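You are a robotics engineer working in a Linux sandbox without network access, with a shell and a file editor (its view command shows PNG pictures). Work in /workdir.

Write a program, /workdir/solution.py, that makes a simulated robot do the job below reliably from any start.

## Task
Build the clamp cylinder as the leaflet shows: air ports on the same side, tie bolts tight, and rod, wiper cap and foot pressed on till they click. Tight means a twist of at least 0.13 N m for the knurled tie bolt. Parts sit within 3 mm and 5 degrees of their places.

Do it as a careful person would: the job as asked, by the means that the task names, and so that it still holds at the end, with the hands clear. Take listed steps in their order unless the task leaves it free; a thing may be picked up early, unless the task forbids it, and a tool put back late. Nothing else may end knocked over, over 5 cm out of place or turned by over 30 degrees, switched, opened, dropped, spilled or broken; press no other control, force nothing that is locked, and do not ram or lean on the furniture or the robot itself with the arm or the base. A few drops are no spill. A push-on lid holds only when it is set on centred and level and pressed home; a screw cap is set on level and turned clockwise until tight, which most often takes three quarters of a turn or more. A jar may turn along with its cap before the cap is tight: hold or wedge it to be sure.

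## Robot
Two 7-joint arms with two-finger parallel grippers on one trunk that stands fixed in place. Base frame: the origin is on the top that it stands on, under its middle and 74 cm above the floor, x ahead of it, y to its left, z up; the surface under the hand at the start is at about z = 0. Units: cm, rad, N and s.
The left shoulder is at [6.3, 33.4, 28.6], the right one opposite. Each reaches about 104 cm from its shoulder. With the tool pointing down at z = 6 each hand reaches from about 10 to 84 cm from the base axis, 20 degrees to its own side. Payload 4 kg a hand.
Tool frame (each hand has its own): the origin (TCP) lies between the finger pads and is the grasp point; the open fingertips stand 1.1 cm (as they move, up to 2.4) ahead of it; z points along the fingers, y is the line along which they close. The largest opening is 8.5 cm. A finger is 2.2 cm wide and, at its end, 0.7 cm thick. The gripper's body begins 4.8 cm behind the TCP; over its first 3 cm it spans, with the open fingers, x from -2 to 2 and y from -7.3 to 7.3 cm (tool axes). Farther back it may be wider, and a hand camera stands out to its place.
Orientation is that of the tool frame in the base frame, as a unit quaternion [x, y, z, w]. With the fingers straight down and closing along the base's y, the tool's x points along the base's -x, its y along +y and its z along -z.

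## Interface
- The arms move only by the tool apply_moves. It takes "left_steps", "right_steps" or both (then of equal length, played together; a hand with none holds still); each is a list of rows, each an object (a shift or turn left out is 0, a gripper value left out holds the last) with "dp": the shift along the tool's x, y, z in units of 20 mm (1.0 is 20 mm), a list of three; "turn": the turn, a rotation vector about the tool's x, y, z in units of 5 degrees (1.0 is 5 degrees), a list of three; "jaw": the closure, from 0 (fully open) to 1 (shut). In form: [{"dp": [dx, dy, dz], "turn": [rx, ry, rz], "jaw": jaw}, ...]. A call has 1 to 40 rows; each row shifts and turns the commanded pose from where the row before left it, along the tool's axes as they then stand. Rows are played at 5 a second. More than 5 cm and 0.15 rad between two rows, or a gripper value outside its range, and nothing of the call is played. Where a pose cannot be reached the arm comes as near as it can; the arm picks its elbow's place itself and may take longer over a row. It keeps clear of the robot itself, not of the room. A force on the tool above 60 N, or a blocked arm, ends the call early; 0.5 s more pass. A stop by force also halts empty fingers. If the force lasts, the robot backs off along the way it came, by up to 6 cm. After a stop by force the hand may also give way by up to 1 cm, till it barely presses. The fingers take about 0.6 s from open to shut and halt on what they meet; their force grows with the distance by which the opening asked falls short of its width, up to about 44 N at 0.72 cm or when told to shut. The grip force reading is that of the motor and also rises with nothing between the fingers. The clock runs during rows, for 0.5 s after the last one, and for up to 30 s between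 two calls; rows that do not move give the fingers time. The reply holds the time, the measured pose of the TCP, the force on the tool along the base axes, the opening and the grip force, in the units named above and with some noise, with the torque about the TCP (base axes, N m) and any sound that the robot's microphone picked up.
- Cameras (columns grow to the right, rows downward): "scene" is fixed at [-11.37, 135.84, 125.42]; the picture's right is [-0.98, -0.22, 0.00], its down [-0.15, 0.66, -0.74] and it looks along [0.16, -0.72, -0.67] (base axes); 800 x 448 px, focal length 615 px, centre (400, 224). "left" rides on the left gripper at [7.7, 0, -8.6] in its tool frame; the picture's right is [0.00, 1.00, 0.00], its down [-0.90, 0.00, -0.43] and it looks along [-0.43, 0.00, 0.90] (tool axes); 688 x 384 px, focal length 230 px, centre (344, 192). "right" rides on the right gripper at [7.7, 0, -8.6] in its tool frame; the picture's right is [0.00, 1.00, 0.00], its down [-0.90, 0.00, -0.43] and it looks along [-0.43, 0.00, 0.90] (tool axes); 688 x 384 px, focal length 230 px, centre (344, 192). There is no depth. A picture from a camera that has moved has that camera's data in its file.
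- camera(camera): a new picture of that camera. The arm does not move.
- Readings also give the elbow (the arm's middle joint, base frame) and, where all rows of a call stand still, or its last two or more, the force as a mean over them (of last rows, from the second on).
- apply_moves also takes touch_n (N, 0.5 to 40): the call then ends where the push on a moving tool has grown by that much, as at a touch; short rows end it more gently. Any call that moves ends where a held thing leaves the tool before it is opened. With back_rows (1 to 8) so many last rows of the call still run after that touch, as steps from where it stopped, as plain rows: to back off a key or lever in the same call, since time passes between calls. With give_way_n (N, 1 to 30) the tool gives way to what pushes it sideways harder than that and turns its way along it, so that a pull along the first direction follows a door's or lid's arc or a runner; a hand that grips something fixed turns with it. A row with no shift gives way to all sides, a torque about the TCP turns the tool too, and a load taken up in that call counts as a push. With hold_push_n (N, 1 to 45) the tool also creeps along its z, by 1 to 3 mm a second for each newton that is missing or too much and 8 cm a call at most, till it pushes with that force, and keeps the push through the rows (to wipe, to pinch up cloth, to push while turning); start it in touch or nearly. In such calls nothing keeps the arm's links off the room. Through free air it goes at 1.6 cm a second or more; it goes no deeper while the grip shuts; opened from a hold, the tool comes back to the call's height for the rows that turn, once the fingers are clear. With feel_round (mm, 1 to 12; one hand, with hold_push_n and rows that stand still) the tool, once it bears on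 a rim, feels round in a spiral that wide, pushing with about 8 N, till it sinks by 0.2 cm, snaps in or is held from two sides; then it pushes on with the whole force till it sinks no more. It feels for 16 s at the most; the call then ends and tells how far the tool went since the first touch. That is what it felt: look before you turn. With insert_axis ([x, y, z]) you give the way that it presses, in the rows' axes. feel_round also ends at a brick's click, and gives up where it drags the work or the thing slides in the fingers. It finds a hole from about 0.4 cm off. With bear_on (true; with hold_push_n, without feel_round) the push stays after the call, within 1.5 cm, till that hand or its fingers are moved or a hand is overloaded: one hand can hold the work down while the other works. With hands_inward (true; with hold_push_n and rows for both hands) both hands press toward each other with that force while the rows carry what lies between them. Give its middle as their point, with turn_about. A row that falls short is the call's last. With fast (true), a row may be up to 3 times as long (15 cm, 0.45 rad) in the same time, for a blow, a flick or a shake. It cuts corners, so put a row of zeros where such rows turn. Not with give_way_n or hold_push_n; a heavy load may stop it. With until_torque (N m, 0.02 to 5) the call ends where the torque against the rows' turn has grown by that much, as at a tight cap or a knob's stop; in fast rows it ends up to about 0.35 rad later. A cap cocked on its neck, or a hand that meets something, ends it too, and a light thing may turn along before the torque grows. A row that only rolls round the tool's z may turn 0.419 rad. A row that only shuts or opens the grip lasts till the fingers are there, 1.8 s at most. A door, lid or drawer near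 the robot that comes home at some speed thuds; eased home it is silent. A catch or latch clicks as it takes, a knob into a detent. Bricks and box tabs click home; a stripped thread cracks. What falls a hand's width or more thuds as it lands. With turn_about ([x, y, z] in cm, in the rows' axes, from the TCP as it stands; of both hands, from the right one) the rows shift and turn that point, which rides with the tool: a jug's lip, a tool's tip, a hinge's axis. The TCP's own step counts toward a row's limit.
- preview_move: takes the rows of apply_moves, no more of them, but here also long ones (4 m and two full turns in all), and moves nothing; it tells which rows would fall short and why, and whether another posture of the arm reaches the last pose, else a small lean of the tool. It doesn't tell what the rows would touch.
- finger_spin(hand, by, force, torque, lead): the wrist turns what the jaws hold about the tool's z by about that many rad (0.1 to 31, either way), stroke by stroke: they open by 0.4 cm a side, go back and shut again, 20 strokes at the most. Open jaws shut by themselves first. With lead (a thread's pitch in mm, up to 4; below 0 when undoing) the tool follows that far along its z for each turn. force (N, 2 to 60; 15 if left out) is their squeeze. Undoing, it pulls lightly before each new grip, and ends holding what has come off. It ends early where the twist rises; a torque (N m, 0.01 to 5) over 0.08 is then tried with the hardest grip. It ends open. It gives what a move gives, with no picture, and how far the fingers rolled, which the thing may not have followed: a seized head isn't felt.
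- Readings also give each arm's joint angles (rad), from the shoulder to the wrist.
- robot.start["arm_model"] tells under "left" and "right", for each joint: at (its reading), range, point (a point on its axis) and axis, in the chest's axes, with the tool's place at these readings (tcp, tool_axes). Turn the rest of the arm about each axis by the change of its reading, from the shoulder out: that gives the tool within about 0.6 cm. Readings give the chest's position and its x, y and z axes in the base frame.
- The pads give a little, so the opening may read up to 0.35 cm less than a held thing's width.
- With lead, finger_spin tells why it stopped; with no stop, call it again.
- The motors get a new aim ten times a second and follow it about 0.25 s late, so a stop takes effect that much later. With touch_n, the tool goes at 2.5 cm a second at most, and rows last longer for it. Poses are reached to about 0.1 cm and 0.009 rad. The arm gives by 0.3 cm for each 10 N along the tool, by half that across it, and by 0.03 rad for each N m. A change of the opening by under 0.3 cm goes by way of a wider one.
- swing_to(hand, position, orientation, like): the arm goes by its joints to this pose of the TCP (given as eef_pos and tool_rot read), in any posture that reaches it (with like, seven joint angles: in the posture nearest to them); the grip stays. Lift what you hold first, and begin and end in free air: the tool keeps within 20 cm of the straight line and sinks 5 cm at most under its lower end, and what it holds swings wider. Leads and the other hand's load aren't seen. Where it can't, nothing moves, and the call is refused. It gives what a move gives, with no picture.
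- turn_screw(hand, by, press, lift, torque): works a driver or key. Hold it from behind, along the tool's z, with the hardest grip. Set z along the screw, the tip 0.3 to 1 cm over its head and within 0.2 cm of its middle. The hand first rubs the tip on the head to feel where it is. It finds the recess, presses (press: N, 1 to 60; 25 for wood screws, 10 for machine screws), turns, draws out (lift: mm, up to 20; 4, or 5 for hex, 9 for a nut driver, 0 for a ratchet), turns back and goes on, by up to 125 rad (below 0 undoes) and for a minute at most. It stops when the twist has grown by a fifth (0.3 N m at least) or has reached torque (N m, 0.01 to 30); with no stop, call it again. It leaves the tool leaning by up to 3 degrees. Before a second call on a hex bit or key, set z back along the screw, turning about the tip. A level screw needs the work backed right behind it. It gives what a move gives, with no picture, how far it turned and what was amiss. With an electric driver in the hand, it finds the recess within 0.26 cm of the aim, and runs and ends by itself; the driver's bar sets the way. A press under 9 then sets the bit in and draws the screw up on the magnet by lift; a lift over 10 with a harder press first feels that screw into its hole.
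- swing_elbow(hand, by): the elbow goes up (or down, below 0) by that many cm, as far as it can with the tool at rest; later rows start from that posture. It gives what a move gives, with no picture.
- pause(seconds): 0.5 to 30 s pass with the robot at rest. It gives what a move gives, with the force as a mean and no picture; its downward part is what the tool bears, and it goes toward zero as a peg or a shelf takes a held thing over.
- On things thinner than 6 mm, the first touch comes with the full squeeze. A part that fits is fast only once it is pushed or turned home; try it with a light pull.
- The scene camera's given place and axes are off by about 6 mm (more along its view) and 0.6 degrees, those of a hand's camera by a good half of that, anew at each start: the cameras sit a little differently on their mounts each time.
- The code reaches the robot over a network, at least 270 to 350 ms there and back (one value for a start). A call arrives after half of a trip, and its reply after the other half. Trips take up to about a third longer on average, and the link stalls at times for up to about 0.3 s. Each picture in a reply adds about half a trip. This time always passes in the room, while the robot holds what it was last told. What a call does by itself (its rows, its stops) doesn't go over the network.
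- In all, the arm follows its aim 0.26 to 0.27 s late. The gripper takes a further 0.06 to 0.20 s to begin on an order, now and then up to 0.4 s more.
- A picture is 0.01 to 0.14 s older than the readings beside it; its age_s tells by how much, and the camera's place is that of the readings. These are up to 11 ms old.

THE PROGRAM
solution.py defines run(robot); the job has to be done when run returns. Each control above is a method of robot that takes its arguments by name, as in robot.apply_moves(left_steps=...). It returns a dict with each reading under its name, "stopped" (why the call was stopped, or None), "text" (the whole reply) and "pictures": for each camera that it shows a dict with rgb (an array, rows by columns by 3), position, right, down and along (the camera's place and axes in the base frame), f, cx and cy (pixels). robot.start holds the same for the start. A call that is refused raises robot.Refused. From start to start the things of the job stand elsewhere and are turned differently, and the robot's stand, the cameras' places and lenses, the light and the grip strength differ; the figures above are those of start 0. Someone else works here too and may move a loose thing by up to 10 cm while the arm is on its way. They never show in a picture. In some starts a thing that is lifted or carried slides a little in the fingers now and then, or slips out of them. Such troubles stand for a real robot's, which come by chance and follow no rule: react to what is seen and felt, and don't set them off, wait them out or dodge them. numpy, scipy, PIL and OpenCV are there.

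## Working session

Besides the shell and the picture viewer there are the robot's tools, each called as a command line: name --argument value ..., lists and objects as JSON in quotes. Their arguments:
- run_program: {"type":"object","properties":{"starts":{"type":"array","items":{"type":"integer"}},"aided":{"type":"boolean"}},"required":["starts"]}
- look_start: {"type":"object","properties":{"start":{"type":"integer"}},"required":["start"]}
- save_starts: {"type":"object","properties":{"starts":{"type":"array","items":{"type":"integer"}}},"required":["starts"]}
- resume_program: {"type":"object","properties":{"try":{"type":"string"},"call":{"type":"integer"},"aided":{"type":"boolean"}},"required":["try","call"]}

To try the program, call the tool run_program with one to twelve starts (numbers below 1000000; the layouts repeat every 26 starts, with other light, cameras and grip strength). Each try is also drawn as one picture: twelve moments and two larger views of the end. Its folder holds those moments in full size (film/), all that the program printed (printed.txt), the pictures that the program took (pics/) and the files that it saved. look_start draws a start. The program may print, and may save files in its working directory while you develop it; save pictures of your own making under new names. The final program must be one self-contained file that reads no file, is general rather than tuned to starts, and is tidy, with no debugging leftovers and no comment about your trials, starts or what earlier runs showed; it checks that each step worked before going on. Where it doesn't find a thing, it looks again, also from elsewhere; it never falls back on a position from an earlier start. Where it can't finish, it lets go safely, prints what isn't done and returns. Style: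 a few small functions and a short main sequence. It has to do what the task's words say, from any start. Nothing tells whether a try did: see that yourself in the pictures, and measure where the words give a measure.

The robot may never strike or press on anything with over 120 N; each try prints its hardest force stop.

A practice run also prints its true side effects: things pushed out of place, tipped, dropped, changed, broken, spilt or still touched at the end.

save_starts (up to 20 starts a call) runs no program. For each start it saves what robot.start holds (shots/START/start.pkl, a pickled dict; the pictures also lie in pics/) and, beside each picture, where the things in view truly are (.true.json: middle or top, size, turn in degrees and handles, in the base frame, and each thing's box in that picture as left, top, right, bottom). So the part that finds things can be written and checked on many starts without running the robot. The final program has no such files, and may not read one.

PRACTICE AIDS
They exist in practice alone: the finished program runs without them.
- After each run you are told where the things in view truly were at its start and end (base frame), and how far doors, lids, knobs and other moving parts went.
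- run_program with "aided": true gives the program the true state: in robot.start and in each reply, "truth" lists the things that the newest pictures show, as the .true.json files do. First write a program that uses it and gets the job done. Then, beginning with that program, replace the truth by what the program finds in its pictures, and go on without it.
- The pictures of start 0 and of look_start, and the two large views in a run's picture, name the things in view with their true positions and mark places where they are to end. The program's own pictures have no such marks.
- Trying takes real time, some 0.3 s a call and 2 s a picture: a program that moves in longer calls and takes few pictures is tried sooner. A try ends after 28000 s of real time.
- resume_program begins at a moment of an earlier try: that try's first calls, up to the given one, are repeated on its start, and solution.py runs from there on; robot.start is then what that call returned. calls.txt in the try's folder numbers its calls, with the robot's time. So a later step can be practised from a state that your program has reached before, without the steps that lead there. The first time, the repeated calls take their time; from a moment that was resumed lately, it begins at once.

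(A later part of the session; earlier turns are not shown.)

```bash
cd /workdir; ls -d --full-time -l runs/*; cut -c1-220 runs/008_start16/printed.txt
```

```text
drwxr-xr-x 3 agent agent 4096 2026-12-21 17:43:36.376456164 +0000 runs/003_start2
drwxr-xr-x 4 agent agent 4096 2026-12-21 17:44:58.716459001 +0000 runs/004_start2
drwxr-xr-x 4 agent agent 4096 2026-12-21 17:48:13.752465723 +0000 runs/005_start0
drwxr-xr-x 4 agent agent 4096 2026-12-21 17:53:57.068477555 +0000 runs/006_start0
drwxr-xr-x 4 agent agent 4096 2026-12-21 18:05:14.292500895 +0000 runs/007_start16
drwxr-xr-x 4 agent agent 4096 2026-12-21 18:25:12.312542184 +0000 runs/008_start16
drwxr-xr-x 4 agent agent 4096 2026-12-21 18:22:47.828537205 +0000 runs/008_start42
drwxr-xr-x 4 agent agent 4096 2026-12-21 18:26:02.088543900 +0000 runs/008_start68
== pick yellow buffer 42.4
  fine 1 [0.04, 0.02, -0.2] [-0.04, -0.09, 0.04]
r jaw 1.0 gap 3.54 27.3 [43.34 -7.51  2.7 ] [-0.2 -0.4 -0.6]  
  fine 4 [0.1, -0.18, -0.72] [0.07, -0.07, -0.05]
   TRUTH [[30.9, -10.0, 4.0], -174.0, 0, [3.5, 4.5]]
r [30.93 -9.84  4.9 ] err [-0.01 -0.06  0.41] F [1.2 0.7 0.8] gap 3.54 t 59.1 stopped in row 6 (right hand): the force on the tool changed by as much as was asked; the  
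  bottom at [30.92 -9.99  2.61] [1.2 0.7 0.8]
   TRUTH [[30.9, -10.0, 3.1], -174.0, 0, [2.6, 3.6]]
== pick piston 61.7
  fine 4 [0.28, -0.31, -0.39] [-0.03, -0.04, 0.08]
r jaw 1.0 gap 2.4 26.7 [ 37.03 -23.46   7.61] [-0.2 -0.6  0.1]  
  fine 4 [-0.28, 0.02, -0.31] [-0.0, 0.07, -0.13]
   TRUTH [[31.0, -10.1, 6.7], -90.0, 0, [4.2, 9.1]]
r [ 31.   -10.02   6.81] err [-0.1   0.06  0.4 ] F [ 0.6 -0.7  0.8] gap 2.4 t 83.9 stopped in row 11 (right hand): the force on the tool changed by as much as was asked; the 
  bottom at [ 30.91 -10.02   2.  ] [ 0.6 -0.7  0.8]
   TRUTH [[30.9, -10.0, 4.4], -90.0, 0, [2.0, 6.8]]
== pick blue piston seal 24.1
  fine 4 [-0.06, -0.03, -0.09] [-0.09, -0.06, 0.01]
l jaw 1.0 gap 4.88 26.5 [ 15.79 -10.94   2.21] [-0.8  0.2  0.2]  
  fine 4 [0.08, -0.1, -0.84] [0.04, -0.0, 0.01]
   TRUTH [[30.9, -10.0, 7.7], 29.0, 1, [7.2, 8.1]]
l [30.99 -9.92  6.21] err [ 0.05 -0.09  2.59] F [ 0.1 -0.6  0.5] gap 4.88 t 113.4 stopped in row 5 (left hand): the force on the tool changed by as much as was asked; the c 
  bottom at [ 31.01 -10.09   6.59] [ 0.1 -0.6  0.5]
l [ 31.04 -10.01   8.8 ] err [-0.13  0.08 -2.29] F [-1.7  1.1 10.4] gap 4.88 t 132.3  {'the left tool went since the first touch': [-0.14, 0.05, -0.13]}
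[]
  felt to [ 30.87 -10.03   4.3 ] [-1.7  1.1 10.4]
l [30.91 -9.93  6.21] err [-0.01  0.04  0.29] F [ 1.7 -1.4  0.4] gap 4.88 t 133.8 stopped in row 2 (left hand): the force on the tool changed by as much as was asked; the c 
  bottom at [30.87 -9.99  4.29] [ 1.7 -1.4  0.4]
   TRUTH [[30.9, -10.0, 4.8], 27.0, 0, [4.4, 5.2]]
== pick black guide ring 136.6
  fine 3 [-0.07, -0.2, 0.02] [-0.06, 0.08, -0.04]
l jaw 1.0 gap 4.74 26.7 [35.7  14.65  2.25] [-0.3 -0.1 -0.7]  
  fine 4 [-0.24, 0.08, -0.8] [-0.03, -0.05, 0.01]
   TRUTH [[31.0, -10.0, 7.7], -95.0, 1, [7.3, 8.1]]
l [ 31.03 -10.     7.05] err [-0.02 -0.05  0.44] F [-0.2  1.1  1.4] gap 4.74 t 159.8 stopped in row 10 (left hand): the force on the tool changed by as much as was asked; the  
  bottom at [ 31.02 -10.01   5.24] [-0.2  1.1  1.4]
   TRUTH [[30.9, -10.0, 5.6], -95.0, 0, [5.2, 6.0]]
== pick piston plate 90.8
  fine 1 [-0.16, -0.08, -0.2] [-0.05, 0.02, -0.04]
r jaw 1.0 gap 4.89 26.8 [11.52 22.39  2.25] [-0.8 -0.8 -0.4]  
  fine 4 [-0.07, -0.35, -0.52] [0.02, -0.01, -0.12]
   TRUTH [[31.0, -10.0, 7.8], -35.0, 0, [7.4, 8.2]]
r [31.   -9.98  7.85] err [0.06 0.01 0.42] F [ 0.6  0.5 -0.9] gap 4.89 t 190.8 stopped in row 8 (right hand): the force on the tool changed by as much as was asked; the  
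  bottom at [31.04 -9.98  6.02] [ 0.6  0.5 -0.9]
   TRUTH [[31.0, -10.0, 6.4], -35.0, 0, [6.0, 6.8]]
== pick piston rod 193.4
  fine 2 [0.17, 0.03, -0.01] [0.02, 0.05, -0.03]
r jaw 1.0 gap 1.39 27.0 [ 36.99 -30.35  16.87] [ 0.2 -0.2 -0.3]  
  fine 1 [0.07, -0.15, -1.0] [0.05, -0.0, 0.05]
   TRUTH [[31.0, -10.1, 14.9], -90.0, 0, [7.3, 22.5]]
r [ 30.95 -10.17  19.27] err [0.13 0.   0.56] F [-0.7  0.8 -0.7] gap 1.39 t 209.6 stopped in row 9 (right hand): the force on the tool changed by as much as was asked; the  
  bottom at [31.06 -9.98  5.56] [-0.7  0.8 -0.7]
   TRUTH [[31.0, -10.0, 13.2], -90.0, 0, [5.6, 20.8]]
r jaw 1.0 gap 0.01 20.3 [ 31.04 -10.24  25.45] [ 0.2 -0.2  0.8]  
  fine 4 [-0.04, 0.24, -1.23] [-0.01, 0.01, -0.1]
r [ 31.01 -10.01  22.82] err [0.04 0.06 0.38] F [-0.5  0.5  1.3] gap 0.01 t 220.9 stopped in row 8 (right hand): the force on the tool changed by as much as was asked; the  
  touch 20.78
r [31.05 -9.95 23.2 ] err [ 0.03  0.05 -0.09] F [-0.4 -0.4 10.8] gap 0.01 t 223.0  {'heard': 'snap'}
  press 12 20.689999999999998 [-0.4 -0.4 10.8] {'heard': 'snap'}
  press 20 20.659999999999997 [-1.  -1.8 19.9] 
  press 30 20.659999999999997 [-1.7 -0.5 28.8] 
  press 40 20.65 [-2.5 -1.5 41.8] 
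   TRUTH [[31.0, -10.0, 13.1], -90.0, 0, [5.5, 20.7]]
== pick yellow buffer 167.9
  fine 3 [-0.05, 0.26, 0.08] [-0.04, -0.04, 0.03]
l jaw 1.0 gap 3.53 27.1 [53.77 22.01  2.41] [-0.3 -0.1  0.4]  
  fine 2 [0.11, -0.28, -0.87] [0.01, -0.01, 0.01]
   TRUTH [[31.0, -10.0, 3.1], -168.0, 0, [2.6, 3.6]]
l [31.01 -9.88 16.71] err [ 0.13 -0.22  4.98] F [-0.6 -0.1  0. ] gap 3.53 t 255.2 stopped in row 10 (left hand): the force on the tool changed by as much as was asked; the  
  bottom at [ 31.12 -10.21  19.28] [-0.6 -0.1  0. ]
l [ 31.14 -10.1   21.69] err [-0.1   0.07 -5.81] F [-0.5  0.3  1. ] gap 3.53 t 260.9 stopped in row 10 (left hand): it sank and bears again, or is held from two sides; the com {'the left tool went since the first touch':
['stopped in row 10 (left hand): it sank and bears again, or is held from two sides; the commanded pose is now the measured one']
  felt to [ 31.01 -10.13  13.47] [-0.5  0.3  1. ]
  bottom at [ 31.03 -10.16  14.3 ] [ 0.   0.  -0.3]
   TRUTH [[31.0, -10.0, 3.1], -168.0, 0, [2.6, 3.6]]
== pick cylinder barrel 234.3
  fine 1 [0.06, -0.01, -0.26] [-0.02, -0.09, 0.03]
r jaw 1.0 gap 5.56 26.6 [14.06 11.04 10.66] [ 0.8 -0.5  0.7]  
  fine 1 [-0.01, -0.19, -0.76] [-0.04, -0.03, 0.05]
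   TRUTH [[31.1, -10.0, 26.2], -32.0, 0, [21.2, 31.2]]
  bottom at [ 31.15 -10.09   8.17] [ 0.1  0.7 -1.8]
  fine 1 [-0.15, 0.09, 0.33] [-0.01, 0.02, -0.03]
   TRUTH [[31.1, -10.0, 13.5], -32.0, 0, [8.5, 18.5]]
  bottom at [ 31.06 -10.     5.9 ] [ 0.7 -0.5 -1.4]
   TRUTH [[31.0, -10.0, 7.6], -36.0, 0, [2.6, 12.6]]
== pick front end cap 270.3
  fine 1 [0.21, 0.08, -0.19] [-0.02, -0.02, 0.01]
l jaw 1.0 gap 3.36 26.8 [36.6  29.6   4.93] [ 0.4 -0.6  0.2]  
  fine 3 [0.08, -0.03, -0.5] [-0.03, -0.0, -0.07]
   TRUTH [[30.5, -9.8, 23.2], -91.0, 0, [21.2, 25.2]]
  bottom at [ 31.05 -10.11  13.57] [ 0.2 -0.5 -3.1]
  fine 3 [-0.05, 0.11, -0.07] [0.02, 0.01, 0.06]
   TRUTH [[30.5, -9.8, 15.4], -91.0, 0, [13.4, 17.4]]
l [ 30.96 -10.02  16.93] err [-0.14 -0.09  0.2 ] F [-0.1 -0.6 -0.8] gap 3.36 t 333.7 stopped in row 6 (left hand): the force on the tool changed by as much as was asked; the c 
  bottom at [ 30.84 -10.1   12.2 ] [-0.1 -0.6 -0.8]
   TRUTH [[30.3, -9.9, 14.2], -92.0, 0, [12.2, 16.1]]
== pick bronze bush 304.5
  fine 4 [0.08, 0.03, -0.21] [-0.03, -0.02, -0.04]
r jaw 1.0 gap 2.52 27.2 [24.64  5.02  5.  ] [0.9 1.1 0.3]  
  fine 2 [0.14, -0.12, -0.7] [0.02, 0.02, 0.02]
   TRUTH [[31.0, -10.0, 22.8], 76.0, 0, [21.2, 24.4]]
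  bottom at [ 31.   -10.08  16.89] [0.2 0.3 0.4]
  fine 2 [0.0, 0.08, 0.11] [0.05, -0.01, 0.03]
   TRUTH [[30.9, -10.0, 18.6], 76.0, 0, [17.0, 20.2]]
r [30.98 -9.99 18.4 ] err [ 0.05 -0.07  0.3 ] F [-0.3  0.3  1. ] gap 2.52 t 369.3 stopped in row 15 (right hand): the force on the tool changed by as much as was asked; the 
  bottom at [ 30.99 -10.06  13.7 ] [-0.3  0.3  1. ]
   TRUTH [[31.0, -10.1, 15.3], 76.0, 0, [13.7, 16.9]]
== pick knurled tie bolt 371.9
  fine 1 [0.02, -0.13, -0.18] [0.0, 0.09, -0.0]
r jaw 1.0 gap 1.8 27.0 [ 36.99 -35.58  16.31] [ 0.4 -0.2  0.2]  
  fine 4 [0.12, 0.13, -0.81] [-0.03, 0.02, -0.01]
   TRUTH [[33.9, -12.8, 22.8], 180.0, 1, [15.1, 30.5]]
  bottom at [ 33.8  -12.83   3.09] [-0.2 -0.2 -0.6]
  fine 1 [-0.05, 0.08, 0.11] [0.04, 0.01, -0.02]
   TRUTH [[33.7, -12.8, 10.9], 180.0, 0, [3.2, 18.6]]
r [ 33.64 -12.73  16.81] err [ 0.07 -0.08  1.9 ] F [-0.1 -0.8  1.2] gap 1.8 t 400.7 stopped in row 5 (right hand): the force on the tool changed by as much as was asked; the  
  bottom at [ 33.74 -12.81   2.4 ] [-0.1 -0.8  1.2]
r [ 33.71 -12.81  18.71] err [-0.09  0.02 -0.18] F [-1.3 -1.7  9.6] gap 1.8 t 418.2  {'the right tool went since the first touch': [-0.07, 0.04, -0.16]}
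[]
  felt to [ 33.78 -12.79   2.22] [-1.3 -1.7  9.6]
r [ 33.62 -12.79  16.81] err [ 0.   -0.01  1.71] F [-1.1 -0.8  0.7] gap 1.8 t 419.6 stopped in row 3 (right hand): the force on the tool changed by as much as was asked; the  
  bottom at [ 33.75 -12.8    2.21] [-1.1 -0.8  0.7]
[ 33.71 -12.72  18.49] (np.float64(93.40286709988561), np.float64(0.24531256486662004)) 426.8 None
['fingers rolled: 1.501\nstrokes: 2']
   TRUTH [[33.8, -12.8, 10.1], 94.0, 0, [2.4, 17.8]]
[ 33.71 -12.66  20.44] (np.float64(-125.89828065523452), np.float64(0.4058643390958591)) 457.5 the force on the tool changed by as much as was asked; the commanded pose is now the measured one
['stopped: the force on the tool changed by as much as was asked; the commanded pose is now the measured one\nfingers rolled: 0.698\nstrokes: 1']
   TRUTH [[33.8, -12.8, 10.1], 56.0, 0, [2.4, 17.8]]
[ 32.83 -10.61  20.19] (np.float64(-125.89933126445287), np.float64(0.6619722646616268)) 482.6 the grip shut on nothing
['fingers rolled: 3.142\nstrokes: 2\nstopped: the grip shut on nothing']
   TRUTH [[33.8, -12.8, 10.1], 55.0, 0, [2.4, 17.8]]
```

```bash
cd /workdir
for s in 42 68; do grep -E "==|bottom at|felt|heard|touch " runs/008_start$s/printed.txt | cut -c1-70 | tr '\n' '|' | sed 's/== pick/\n/g; s/bottom at//g' | cut -c1-250; done; grep -n -B3 -A3 finger_spin runs/008_start16/calls.txt | head; python3 -c "
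import pickle,cv2,numpy as np
log=pickle.load(open('runs/008_start42/log.pkl','rb'))
ims=[]
for n,h,r,l in log:
    if n.endswith('_held') or n.endswith('_mid') or n in('piston rod_pressed','knurled tie bolt_hover','front end cap_hover','spin'):
        im=r['pictures'][h]['rgb'][60:384,214:474,::-1].copy(); cv2.putText(im,n,(2,12),0,.45,(0,0,255),1); ims.append(im)
ims=ims[:21]
while len(ims)%7: ims.append(ims[0]*0)
cv2.imwrite('tmp/a.png',np.vstack([np.hstack(ims[i:i+7]) for i in range(0,len(ims),7)]))
"
```

```text
 yellow buffer 41.4|   [31.01 -9.96  2.62] [ 0.5 -0.6  1.6]|
 piston 55.5|   [31.02 -9.99  2.03] [ 0.9  0.5 -0.3]|
 blue piston seal 23.3|   [ 30.98 -10.07   4.41] [ 0.  -1.  -0.3]|
 black guide ring 96.3|   [ 31.02 -10.03   5.21] [-0.3  1.3 -0.2]|
 piston plate 77.8|   [30.96 -9.94  6.  ] [0.1 0.  0.9]|
 piston rod 149.5|r [ 30.96 -10.05  19.28] err [0.   0.02 0.52] F [-0.4 -0.4 -2.3] gap 1|   [30.98 -9.97  5.52] [-0.4 -0.4 -2.3]|  touch 20.68|
 yellow buffer 126.3|   [30.97 -9.97 14.25] [-0.1  1.1 -0.5]|
 cylinder barrel 185.8|   [ 31.04 -10.08   8.32] [ 0.2  1.  -1.2]|   [30.93 -9.99  5.81] [-0.6  0.2 -1.4]|
 front end cap 214.6|   [31.03 -9.99 13.51] [-0.1 -0.4 -3.3]|   [ 31.   -10.02  12.22] [-0.7 -0.5 -1.6]|
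 bronze bush 252.5|   [30.99 -9.95 17.  ] [-0.3 -0.5 -1. ]|   [31.03 -9.9  13.7 ] [ 0.7 -0.5  0.1]|
 knurled tie bolt 308.1|   [ 33.75 -12.78   3.34] [ 0.2 -0.3 -0.8]|   [ 33.77 -12.78   2.41] [ 1.  -2.3  0.6]|  felt to [ 34.   -12.77   2.34] [-2.9 -0.9  7. ]|   [ 33.9  -12.77   2.34] [-1.9 -0.1  0.3]|

 yellow buffer 41.4|   [30.96 -9.97  2.59] [ 0.3 -0.7  0.8]|
 piston 59.7|   [ 31.06 -10.07   2.04] [ 0.1 -0.6  0.7]|
 blue piston seal 23.4|   [30.93 -9.99  4.42] [-0.1  0.2  0.4]|
 black guide ring 108.3|   [ 31.08 -10.06   6.6 ] [-0.4  0.2 -0.8]|  felt to [31.07 -9.9   5.19] [-0.5  0.3  0.9]|   [31.07 -9.91  5.19] [-0.1  0.6 -0.4]|
 piston plate 84.8|   [31.   -9.91  6.64] [-0.1 -0.7  0.9]|  felt to [ 31.04 -10.13   5.83] [ 1.2 -1.7  6.2]|   [ 31.01 -10.1    5.83] [0.9 0.4 0.7]|
 piston rod 178.6|r [ 30.93 -10.08  19.22] err [-0.03 -0.02  0.47] F [ 1.   0.6 -3. ] ga|   [ 30.96 -10.04   5.47] [ 1.   0.6 -3. ]|  touch 20.659999999999997|
 yellow buffer 136.4|   [31.09 -9.96 14.43] [-0.1  0.2  0.9]|
 cylinder barrel 217.3|   [ 31.13 -10.11   8.42] [ 0.   0.3 -1.8]|   [30.97 -9.95  5.77] [-0.2  0.  -2.1]|
 front end cap 247.8|   [ 30.93 -10.1   13.38] [-0.2 -0.4 -2.3]|   [ 31.04 -10.04  12.24] [-0.6  0.  -1.6]|
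 bronze bush 281.9|   [30.81 -9.85 16.9 ] [0.7 0.5 0.1]|   [ 31.13 -10.    13.69] [-0.5  0.3  0.5]|
 knurled tie bolt 342.1|   [ 33.85 -12.76   3.  ] [ 0.3 -0.3 -1.7]|   [ 33.71 -12.73   2.41] [ 0.5 -0.7  0.6]|  felt to [ 33.9  -12.88   2.27] [-0.6 -5.3  9.7]|   [ 33.9  -12.92   2.27] [ 0.2 -1.2 -0.4]|
219-219 400.7 s apply_moves
220-220 418.2 s apply_moves
221-221 419.6 s apply_moves
222:222 426.8 s finger_spin
223-223 427.2 s camera
224:224 457.5 s finger_spin
225-225 457.9 s camera
226:226 482.6 s finger_spin
227-227 483.0 s camera
```

View /workdir/tmp/a.png

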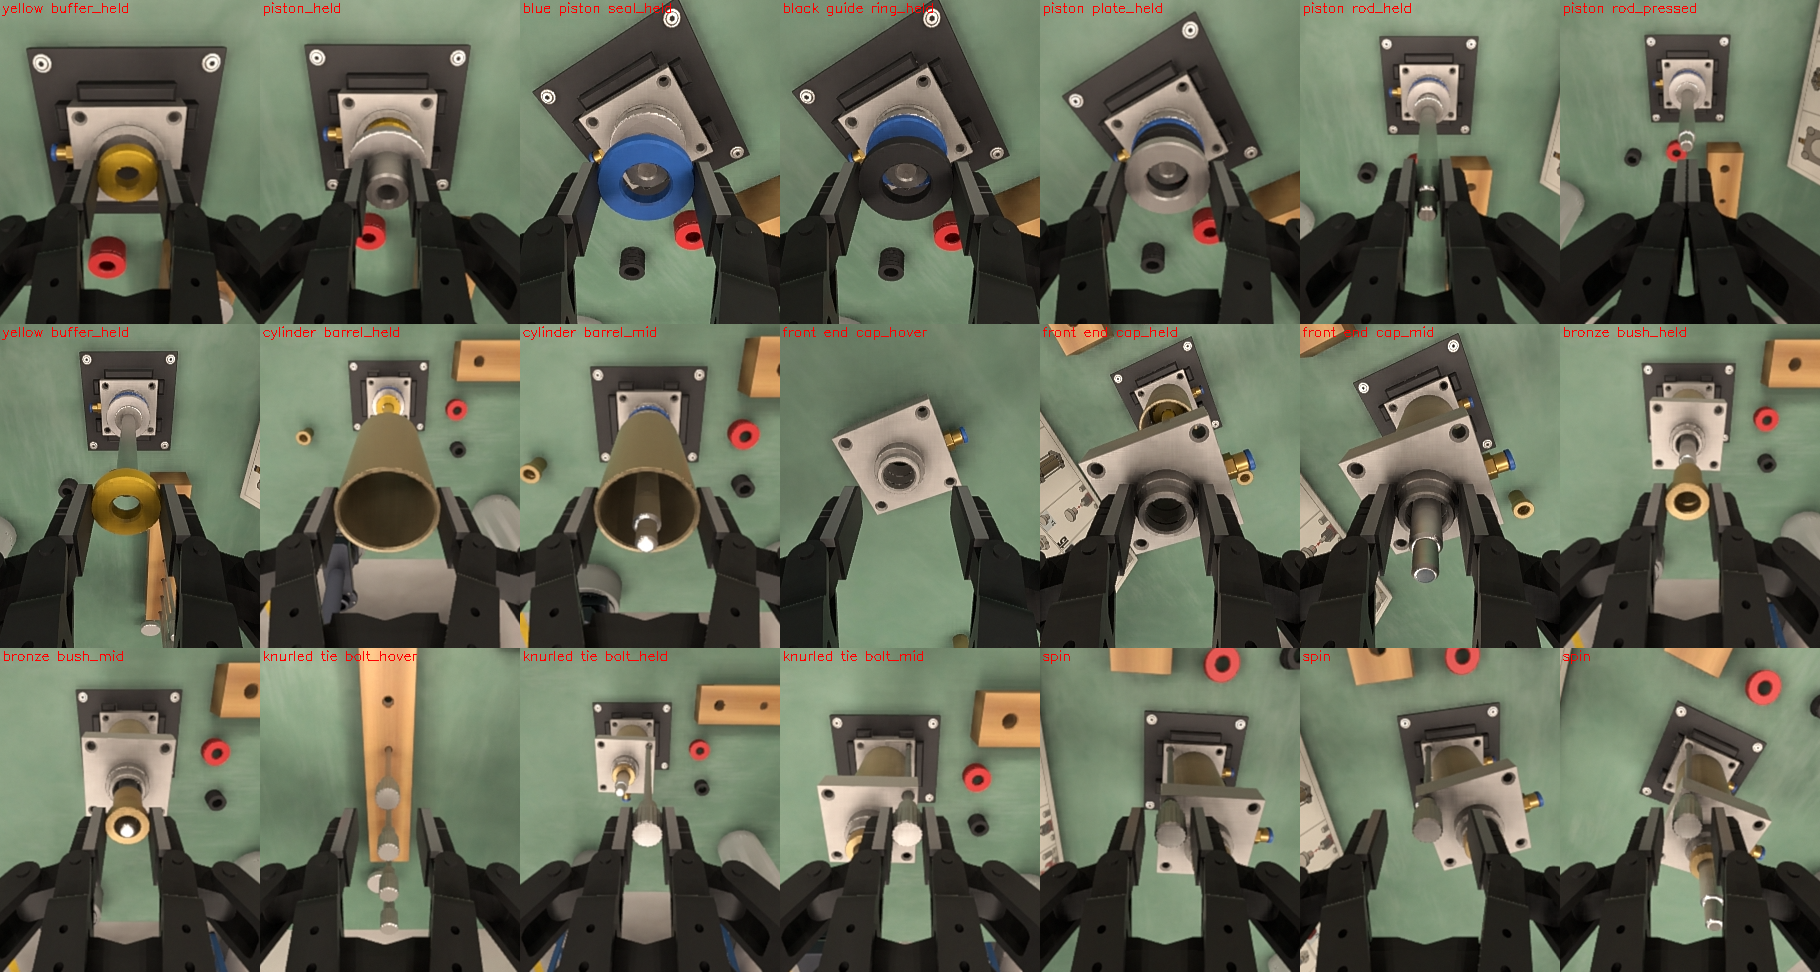

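```bash
cd /workdir && ls && cat dev/motion.py && cat dev/exp1.py && cat dev/truth.py
```

```text
dev
pics
runs
shots
solution.py
start0
tmp
import numpy as np, cv2, pickle
from scipy.spatial.transform import Rotation as Rot
HANDS=('left','right')
SHOULDER={'left':np.array([6.,33.,28.6]),'right':np.array([6.,-33.,28.6])}
JAWS=[1,.85,.7,.55,.4,.2,0]; GAPS=[0,1.26,2.52,3.82,5.13,6.87,8.52]; TIPS=[2.42,2.44,2.39,2.27,2.07,1.68,1.08]
def jaw_for(gap): return float(np.interp(gap,GAPS,JAWS))
def tip_for(gap): return float(np.interp(gap,GAPS,TIPS))
def wrap(a): return (a+180)%360-180
def down(yaw,tilt=0):
    return Rot.from_euler('ZY',[yaw,180+tilt],degrees=True)
def bearing(h,p):
    d=np.asarray(p)[:2]-SHOULDER[h][:2]
    return np.hypot(*d),np.degrees(np.arctan2(d[1],d[0]))
class Arm:
    def __init__(s,robot,h,log):
        s.robot=robot;s.h=h;s.last=robot.start;s.log=log;s.verbose=False
        s.sync()
    pos=property(lambda s:np.array(s.last[s.h+'_eef_pos']))
    rot=property(lambda s:Rot.from_quat(s.last[s.h+'_tool_rot']))
    gap=property(lambda s:s.last[s.h+'_finger_gap'])
    force=property(lambda s:np.array(s.last[s.h+'_force']))
    def sync(s): s.p,s.R=s.pos,s.rot
    def angles(s):
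        m=s.R.as_matrix(); yaw=np.degrees(np.arctan2(-m[0,1],m[1,1])); tilt=np.degrees(np.arctan2(m[2,0],-m[2,2]))
        return yaw,tilt
    def rows(s,poses):
        p0,R0=s.p,s.R;out=[]
        for p,R in poses:
            out.append({'dp':(R0.inv().apply(p-p0)/2).tolist(),'turn':((R0.inv()*R).as_rotvec(degrees=True)/5).tolist()}); p0,R0=p,R
        return out
    def play(s,poses,jaw=None,**kw):
        for i in range(0,len(poses),40):
            rows=s.rows(poses[i:i+40])
            if jaw is not None: rows[0]['jaw']=jaw
            s.last=s.robot.apply_moves(**{s.h+'_steps':rows},**kw)
            p,R=poses[i:i+40][-1]; s.p,s.R=p,R
            if s.last['stopped']: break
        s.sync()
        if s.verbose or s.last['stopped'] or s.extra(): print(s.h[0],np.round(p,2),'err',np.round(s.pos-p,2),'F',s.force,'gap',s.gap,'t',s.last['time'],(s.last['stopped'] or '')[:90],s.extra())
        if s.last['stopped'] and not ('touch_n' in kw or 'hold_push_n' in kw or 'until_torque' in kw): raise RuntimeError(s.last['stopped'])
        return not s.last['stopped']
    def extra(s):
        return {k:v for k,v in s.last.items() if not any(k.startswith(a) for a in('left','right','chest','time','text','stopped','pictures','truth'))} or ''
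    def line(s,p,R=None,step=4.5,start=None):
        p0,R0=start or (s.p,s.R); R=R0 if R is None else R; p=np.array(p,float)
        rv=(R0.inv()*R).as_rotvec(); n=max(1,int(np.ceil(max(np.linalg.norm(p-p0)/step,np.linalg.norm(rv)/.14))))
        return [(p0+(p-p0)*k/n,R0*Rot.from_rotvec(rv*k/n)) for k in range(1,n+1)]
    def move(s,p,R=None,step=4.5,still=0,**kw):
        poses=s.line(p,R,step); return s.play(poses+poses[-1:]*still,**kw)
    def route(s,p,yaw,tilt,high):
        y0,t0=s.angles(); r0,a0=bearing(s.h,s.p); r1,a1=bearing(s.h,p)
        q=s.last[s.h+'_joint angles']; twist=np.degrees(q[4]+q[6])*(1 if s.h=='right' else -1)
        psi0=twist+wrap(y0-a0-180-twist); psi1=wrap(yaw-a1-180)
        turn=psi1-psi0+a1-a0
        n=int(np.ceil(max(np.hypot(r1-r0,np.radians(a1-a0)*max(r0,r1))/4.5,np.radians(np.hypot(turn,tilt-t0))/.14,1)))
        poses=s.line([*s.p[:2],high]) if abs(high-s.p[2])>.1 else []
        for k in np.arange(1,n+1)/n:
            r,a=r0+(r1-r0)*k,np.radians(a0+(a1-a0)*k)
            poses.append((np.array([*(SHOULDER[s.h][:2]+r*np.array([np.cos(a),np.sin(a)])),high]),down(y0+turn*k,t0+(tilt-t0)*k)))
        return poses+s.line(p,start=poses[-1])
    def travel(s,p,yaw,tilt=0,high=26,**kw):
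        return s.play(s.route(np.array(p,float),yaw,tilt,high),**kw)
    def fine(s,p,off=(0,0,0),tol=.06,tries=4):
        errs=[]
        for i in range(tries+1):
            e=np.array(p)-s.pos-s.rot.apply(off); errs.append(np.round(e,2).tolist())
            if (np.hypot(*e[:2])<tol and abs(e[2])<.08) or i==tries: break
            s.move(s.p+e*(1 if i==0 else .8))
        print('  fine',len(errs)-1,errs[0],errs[-1])
    def jaw(s,j):
        s.last=s.robot.apply_moves(**{s.h+'_steps':[{'jaw':j}]}); s.sync()
        if j==1: print(s.h[0],'jaw',round(j,2),'gap',s.gap,s.last[s.h+'_gripper_force'],s.pos,s.force,s.last['stopped'] or '',s.extra())
    def pic(s,name=None):
        r=s.robot.camera(camera=s.h)
        s.log.append((name,s.h,dict(r),dict(s.last)))
        return r
F=np.array([31.,-10.])
def run(robot):
    log=[]; L,R=Arm(robot,'left',log),Arm(robot,'right',log)
    try: job(robot,L,R)
    except RuntimeError as e: print('ABORT',e)
    finally: pickle.dump(log,open('log.pkl','wb'))
def near(r,name,xy):
    T=[t for t in r.get('truth',[]) if t['name']==name]
    return min(T,key=lambda t:np.hypot(*(np.array(t['centre'][:2])-xy))) if T else None
def show(r,name,xy=F):
    t=near(r,name,xy); print('   TRUTH',t and [t[k] for k in('centre','yaw','tilt','foot_top_z')]); return t
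def pick(A,name,xy,d,tipz,yaw,high=24,hover=4,bottom=0,truth=True):
    print('== pick',name,A.last['time'])
    z=tipz+tip_for(d)
    A.travel([*xy,z+hover],yaw,high=high,jaw=jaw_for(d+1.6))
    t=near(A.pic(name+'_hover'),name,np.array(xy))
    if t and truth: xy=t['centre'][:2]
    if np.hypot(*(A.pos[:2]-xy))>.5: A.move([*xy,z+hover])
    A.move([*xy,z+.1]); A.fine([*xy,z],tol=.1); A.jaw(1.0)
    if A.gap<d-.4: raise RuntimeError('missed')
    off=A.rot.inv().apply(np.array([*xy,bottom])-A.pos); off[1]=A.rot.inv().apply([0,0,bottom-A.pos[2]])[1]
    return off
def tail(A): print(A.last['text'].split('chest axes')[1].split('\n',1)[1:])
def low(A,off): return A.pos+A.rot.apply(off)
def put(A,name,off,first,last,yaw,d,high=24,at=F,release=True,rise=5,mid=None):
    A.travel(np.array([*at,first+1.2])-down(yaw).apply(off),yaw,high=high); A.fine([*at,first+.5],off); show(A.pic(name+'_held'),name,at)
    if mid:
        A.move(A.p+[0,0,mid-low(A,off)[2]],step=.4,touch_n=4); print('  bottom at',low(A,off).round(2),A.force)
        if not A.last['stopped']: A.fine([*at,mid],off); show(A.pic(name+'_mid'),name,at)
    A.move(A.p+[0,0,last-low(A,off)[2]],step=.25,touch_n=4); print('  bottom at',low(A,off).round(2),A.force)
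    if A.last['stopped'] and low(A,off)[2]>last+1.0:
        A.play([(A.p,A.R)]*10,hold_push_n=8,feel_round=4); tail(A); print('  felt to',low(A,off).round(2),A.force)
        A.move(A.p+[0,0,last-low(A,off)[2]],step=.25,touch_n=4); print('  bottom at',low(A,off).round(2),A.force)
    if release:
        A.jaw(jaw_for(d+1.2)); A.move(A.p+[0,0,rise]); return show(A.pic(name+'_after'),name,at)
def press(A,top,gap,name):
    A.jaw(jaw_for(gap)); A.fine([*F,top+tip_for(gap)+.5],tol=.1); A.move(A.p+[0,0,-1.5],step=.2,touch_n=3); print('  touch',A.pos[2]-tip_for(gap))
    for f in (12,20,30,40):
        A.play([(A.p,A.R)]*6,hold_push_n=f); print('  press',f,A.pos[2]-tip_for(gap),A.force,A.extra())
        if 'click' in A.last['text']: break
    A.move(A.p+[0,0,5]); show(A.pic(name+'_pressed'),name)
def calib(A,yaws):
    for i,y in enumerate(yaws):
        A.travel([*F,(9,16,9)[i]],y,high=(20,16,12)[i]); A.pic('cal')
def job(robot,L,R):
    R.travel([30,-45,28],0,high=30)
    L.move([40,-7.7,30]); calib(L,(-90,-135,-180)); L.travel([36,30,26],-150)
    calib(R,(0,-45,-90))
    put(R,'yellow buffer',pick(R,'yellow buffer',(43.3,-7.6),3.6,.45,-90,high=12),3.0,2.2,-90,3.6,high=10)
    put(R,'piston',pick(R,'piston',(37,-23.5),2.4,5.3,-90,high=16,bottom=2.4),3.6,1.6,-90,2.4,high=14)
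    R.travel([35,-45,26],-90)
    put(L,'blue piston seal',pick(L,'blue piston seal',(15.7,-11),5,.12,-120),6.8,4.0,-120,5,high=14)
    put(L,'black guide ring',pick(L,'black guide ring',(35.7,14.7),4.8,.12,-120,high=16),6.8,4.8,-120,4.8,high=14)
    L.travel([36,40,26],-120)
    put(R,'piston plate',pick(R,'piston plate',(11.5,22.4),4.9,.12,180,high=24),6.8,5.6,-120,4.9,high=18)
    put(R,'piston rod',pick(R,'piston rod',(37,-30.3),1.4,14.4,-90,high=26,hover=5,bottom=2.6),6.8,5.0,-90,1.4,high=25,rise=5.5)
    press(R,21.3,0,'piston rod')
    R.travel([30,-40,30],-120,high=30)
    put(L,'yellow buffer',pick(L,'yellow buffer',(53.8,21.9),3.6,.15,-90,high=33),20.7,14.3,-90,3.6,high=33,rise=9)
    L.travel([36,40,30],-130,high=30)
    put(R,'cylinder barrel',pick(R,'cylinder barrel',(14,11),5.6,8.7,180,high=28),20.7,5.9,180,5.6,high=34,rise=9,mid=8.5)
    R.travel([30,-40,30],180,high=30)
    off=pick(L,'front end cap',(36.6,29.6),3.0,2.6,-130,high=28)
    put(L,'front end cap',off,20.7,12.0,67,3.0,high=29,rise=9,mid=13.5)
    L.travel([36,40,30],120,high=30)
    put(R,'bronze bush',pick(R,'bronze bush',(24.6,5),2.6,2.6,180,high=28),20.7,13.4,180,2.6,high=29,rise=7,mid=17)
    off=pick(R,'knurled tie bolt',(37,-35.5),1.8,13.9,-90,high=26)
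    at=F+[2.75,-2.75]
    put(R,'knurled tie bolt',off,14.6,0.5,-180,1.8,high=38,at=at,release=False,mid=3.2)
    for by in (1.5,6,12):
        R.last=robot.finger_spin(hand='right',by=by,torque=.17,lead=2); R.sync(); print(R.pos,R.angles(),R.last['time'],R.last['stopped']);tail(R); show(R.pic('spin'),'knurled tie bolt',at)
import json,numpy as np
def things(s):
    d={}
    for c in ['scene','left','right']:
        for th in json.load(open(f'/workdir/shots/{s%26}/pics/000_{c}.true.json'))['things']:
            d[(th['name'],tuple(th['centre']))]=th
    return list(d.values())
```

```bash
cd /workdir && cat dev/cal_test.py && ls runs && ls runs/008_start16 && tail -30 runs/008_start16/calls.txt
```

```text
import numpy as np; np.set_printoptions(suppress=True,linewidth=150)
import  cv2, pickle
from scipy.spatial.transform import Rotation as Rot
from scipy.optimize import least_squares
from scipy.ndimage import map_coordinates
log=pickle.load(open('runs/006_start0/log.pkl','rb'))
V=[]
for name,h,r,last in log:
    p=r['pictures'][h]
    A=np.array([p['right'],p['down'],p['along']]).T
    import sys
    if len(sys.argv)>1:
        R=Rot.from_quat(last[h+'_tool_rot']); p=dict(p); p['position']=R.apply([7.7,0,-8.6])+last[h+'_eef_pos']
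        if sys.argv[1]=='2': A=R.as_matrix()@np.array([[0,1,0],[-.9023,0,-.4311],[-.4311,0,.9023]]).T
    V.append(dict(h=h,name=name,A=Rot.from_matrix(A).as_matrix(),o=np.array(p['position']),f=p['f'],g=p['rgb'].astype(np.float32).mean(2),rgb=p['rgb']))
print(A.T@Rot.from_quat(last[h+'_tool_rot']).as_matrix(), Rot.from_quat(last[h+'_tool_rot']).inv().apply(np.array(p['position'])-last[h+'_eef_pos']))
def proj(v,c,P,k1=0,fs=1):
    A=v['A']@Rot.from_rotvec(c[:3]).as_matrix(); o=v['o']+v['A']@c[3:6]
    q=(P-o)@A; u=q[:,:2]/q[:,2:]
    u=u*(1+k1*(u**2).sum(1,keepdims=True))
    return u*v['f']*fs+[344,192]
def model(g):
    x,y,yaw,zt,hw,px,sx,zp,pw,sw,zs,rs=g
    P=[];T=[];ids=[]
    def sq(hx,hy,z,k):
        for a in range(4):
            hw=(hx,hy)[a%2];t=np.linspace(-.85,.85,14)*(hy,hx)[a%2]
            R=Rot.from_euler('z',a*90,degrees=True)
            P.append(R.apply(np.c_[t*0+hw,t,t*0+z]));T.append(np.tile(R.apply([0,1,0]),(len(t),1)));ids.extend([k]*len(t))
    def circ(cx,cy,z,r,k):
        t=np.linspace(0,2*np.pi,16,endpoint=False)
        P.append(np.c_[cx+r*np.cos(t),cy+r*np.sin(t),t*0+z]);T.append(np.c_[-np.sin(t),np.cos(t),t*0]);ids.extend([k]*len(t))
    sq(hw,hw,zt,0); sq(px,pw,zp,1)
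    for a in(-1,1):
        for b in(-1,1):
            circ(a*sx,b*sw,zs,rs,3)
    R=Rot.from_euler('z',yaw)
    return R.apply(np.vstack(P))+[x,y,0],R.apply(np.vstack(T)),np.array(ids)
def edges(v,uv,n,pol,rad):
    s=np.arange(-rad,rad+.01,.25)
    pts=uv[:,None]+n[:,None]*s[None,:,None]
    I=map_coordinates(v['g'],[pts[...,1]-.5,pts[...,0]-.5],order=3,mode='nearest')
    G=(I[:,4:]-I[:,:-4])*pol[:,None]; ss=s[2:-2]
    k=np.clip(G.argmax(1),1,len(ss)-2); i=np.arange(len(k))
    a,b,c=G[i,k-1],G[i,k],G[i,k+1]
    d=ss[k]+.25*np.clip(.5*(a-c)/np.minimum(a-2*b+c,-1e-6),-1,1)
    return d,b
g=np.array([31,10,0,2.6,3.5,6.0,5.1,.7,6.6,5.7,.9,.55]); C={'left':np.array([0,0,0,-.38,0,0.3]),'right':np.array([0,0,0,0,0,0.3])}; k1=0;fs=1
for it,rad in enumerate((9,7,5,4,3,2.5,2,2)):
    P,T,ids=model(g); obs=[]
    pol=np.array([-1,1,1,-1])[ids]
    for v in V:
        uv=proj(v,C[v['h']],P,k1,fs); t=proj(v,C[v['h']],P+.01*T,k1,fs)-uv; t/=np.linalg.norm(t,axis=1,keepdims=True)
        n=np.c_[-t[:,1],t[:,0]]
        d,w=edges(v,uv,n,pol,rad)
        ok=(w>8)&(uv[:,1]<232)&(uv[:,1]>3)
        obs.append((ok,uv+n*d[:,None],n))
    def res(x):
        P,_,_=model(x[:12]); c={'left':x[12:18],'right':x[18:24]}
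        return np.concatenate([((proj(v,c[v['h']],P[ok],x[24]*(it>5),1+x[25]*(it>5))-q[ok])*n[ok]).sum(1) for v,(ok,q,n) in zip(V,obs)]+[x[24:]*1e-3])
    r=least_squares(res,np.r_[g,C['left'],C['right'],k1,fs-1],loss='cauchy',f_scale=max(.3,rad/6))
    x=r.x;g=x[:12];C={'left':x[12:18],'right':x[18:24]};k1=x[24];fs=1+x[25]
    if it in(5,7):print(np.round(g,3),'\n',np.round(x[12:],4),np.median(np.abs(r.fun)))
k=0
for v,(ok,q,n) in zip(V,obs):
    e=r.fun[k:k+ok.sum()];k+=ok.sum(); good=np.abs(e)<1
    sh=np.linalg.lstsq(n[ok][good],e[good],rcond=None)[0]
    print(v['h'],v['name'],[round(float(np.median(np.abs(e[ids[ok]==j]))),2) for j in (0,1,3)],np.round(sh,2))
003_start2
004_start2
005_start0
006_start0
007_start16
008_start16
008_start42
008_start68
calls.txt
film
film.png
log.pkl
pics
printed.txt
solution.py
198 363.6 s apply_moves
199 364.7 s apply_moves
200 365.0 s camera
201 369.3 s apply_moves
202 370.6 s apply_moves
203 371.9 s apply_moves
204 372.2 s camera
205 376.4 s apply_moves
206 376.8 s camera
207 378.1 s apply_moves
208 379.2 s apply_moves
209 380.6 s apply_moves
210 385.4 s apply_moves
211 386.5 s apply_moves
212 387.6 s apply_moves
213 388.7 s apply_moves
214 389.8 s apply_moves
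215 390.1 s camera
216 397.2 s apply_moves
217 398.3 s apply_moves
218 398.7 s camera
219 400.7 s apply_moves
220 418.2 s apply_moves
221 419.6 s apply_moves
222 426.8 s finger_spin
223 427.2 s camera
224 457.5 s finger_spin
225 457.9 s camera
226 482.6 s finger_spin
227 483.0 s camera
```

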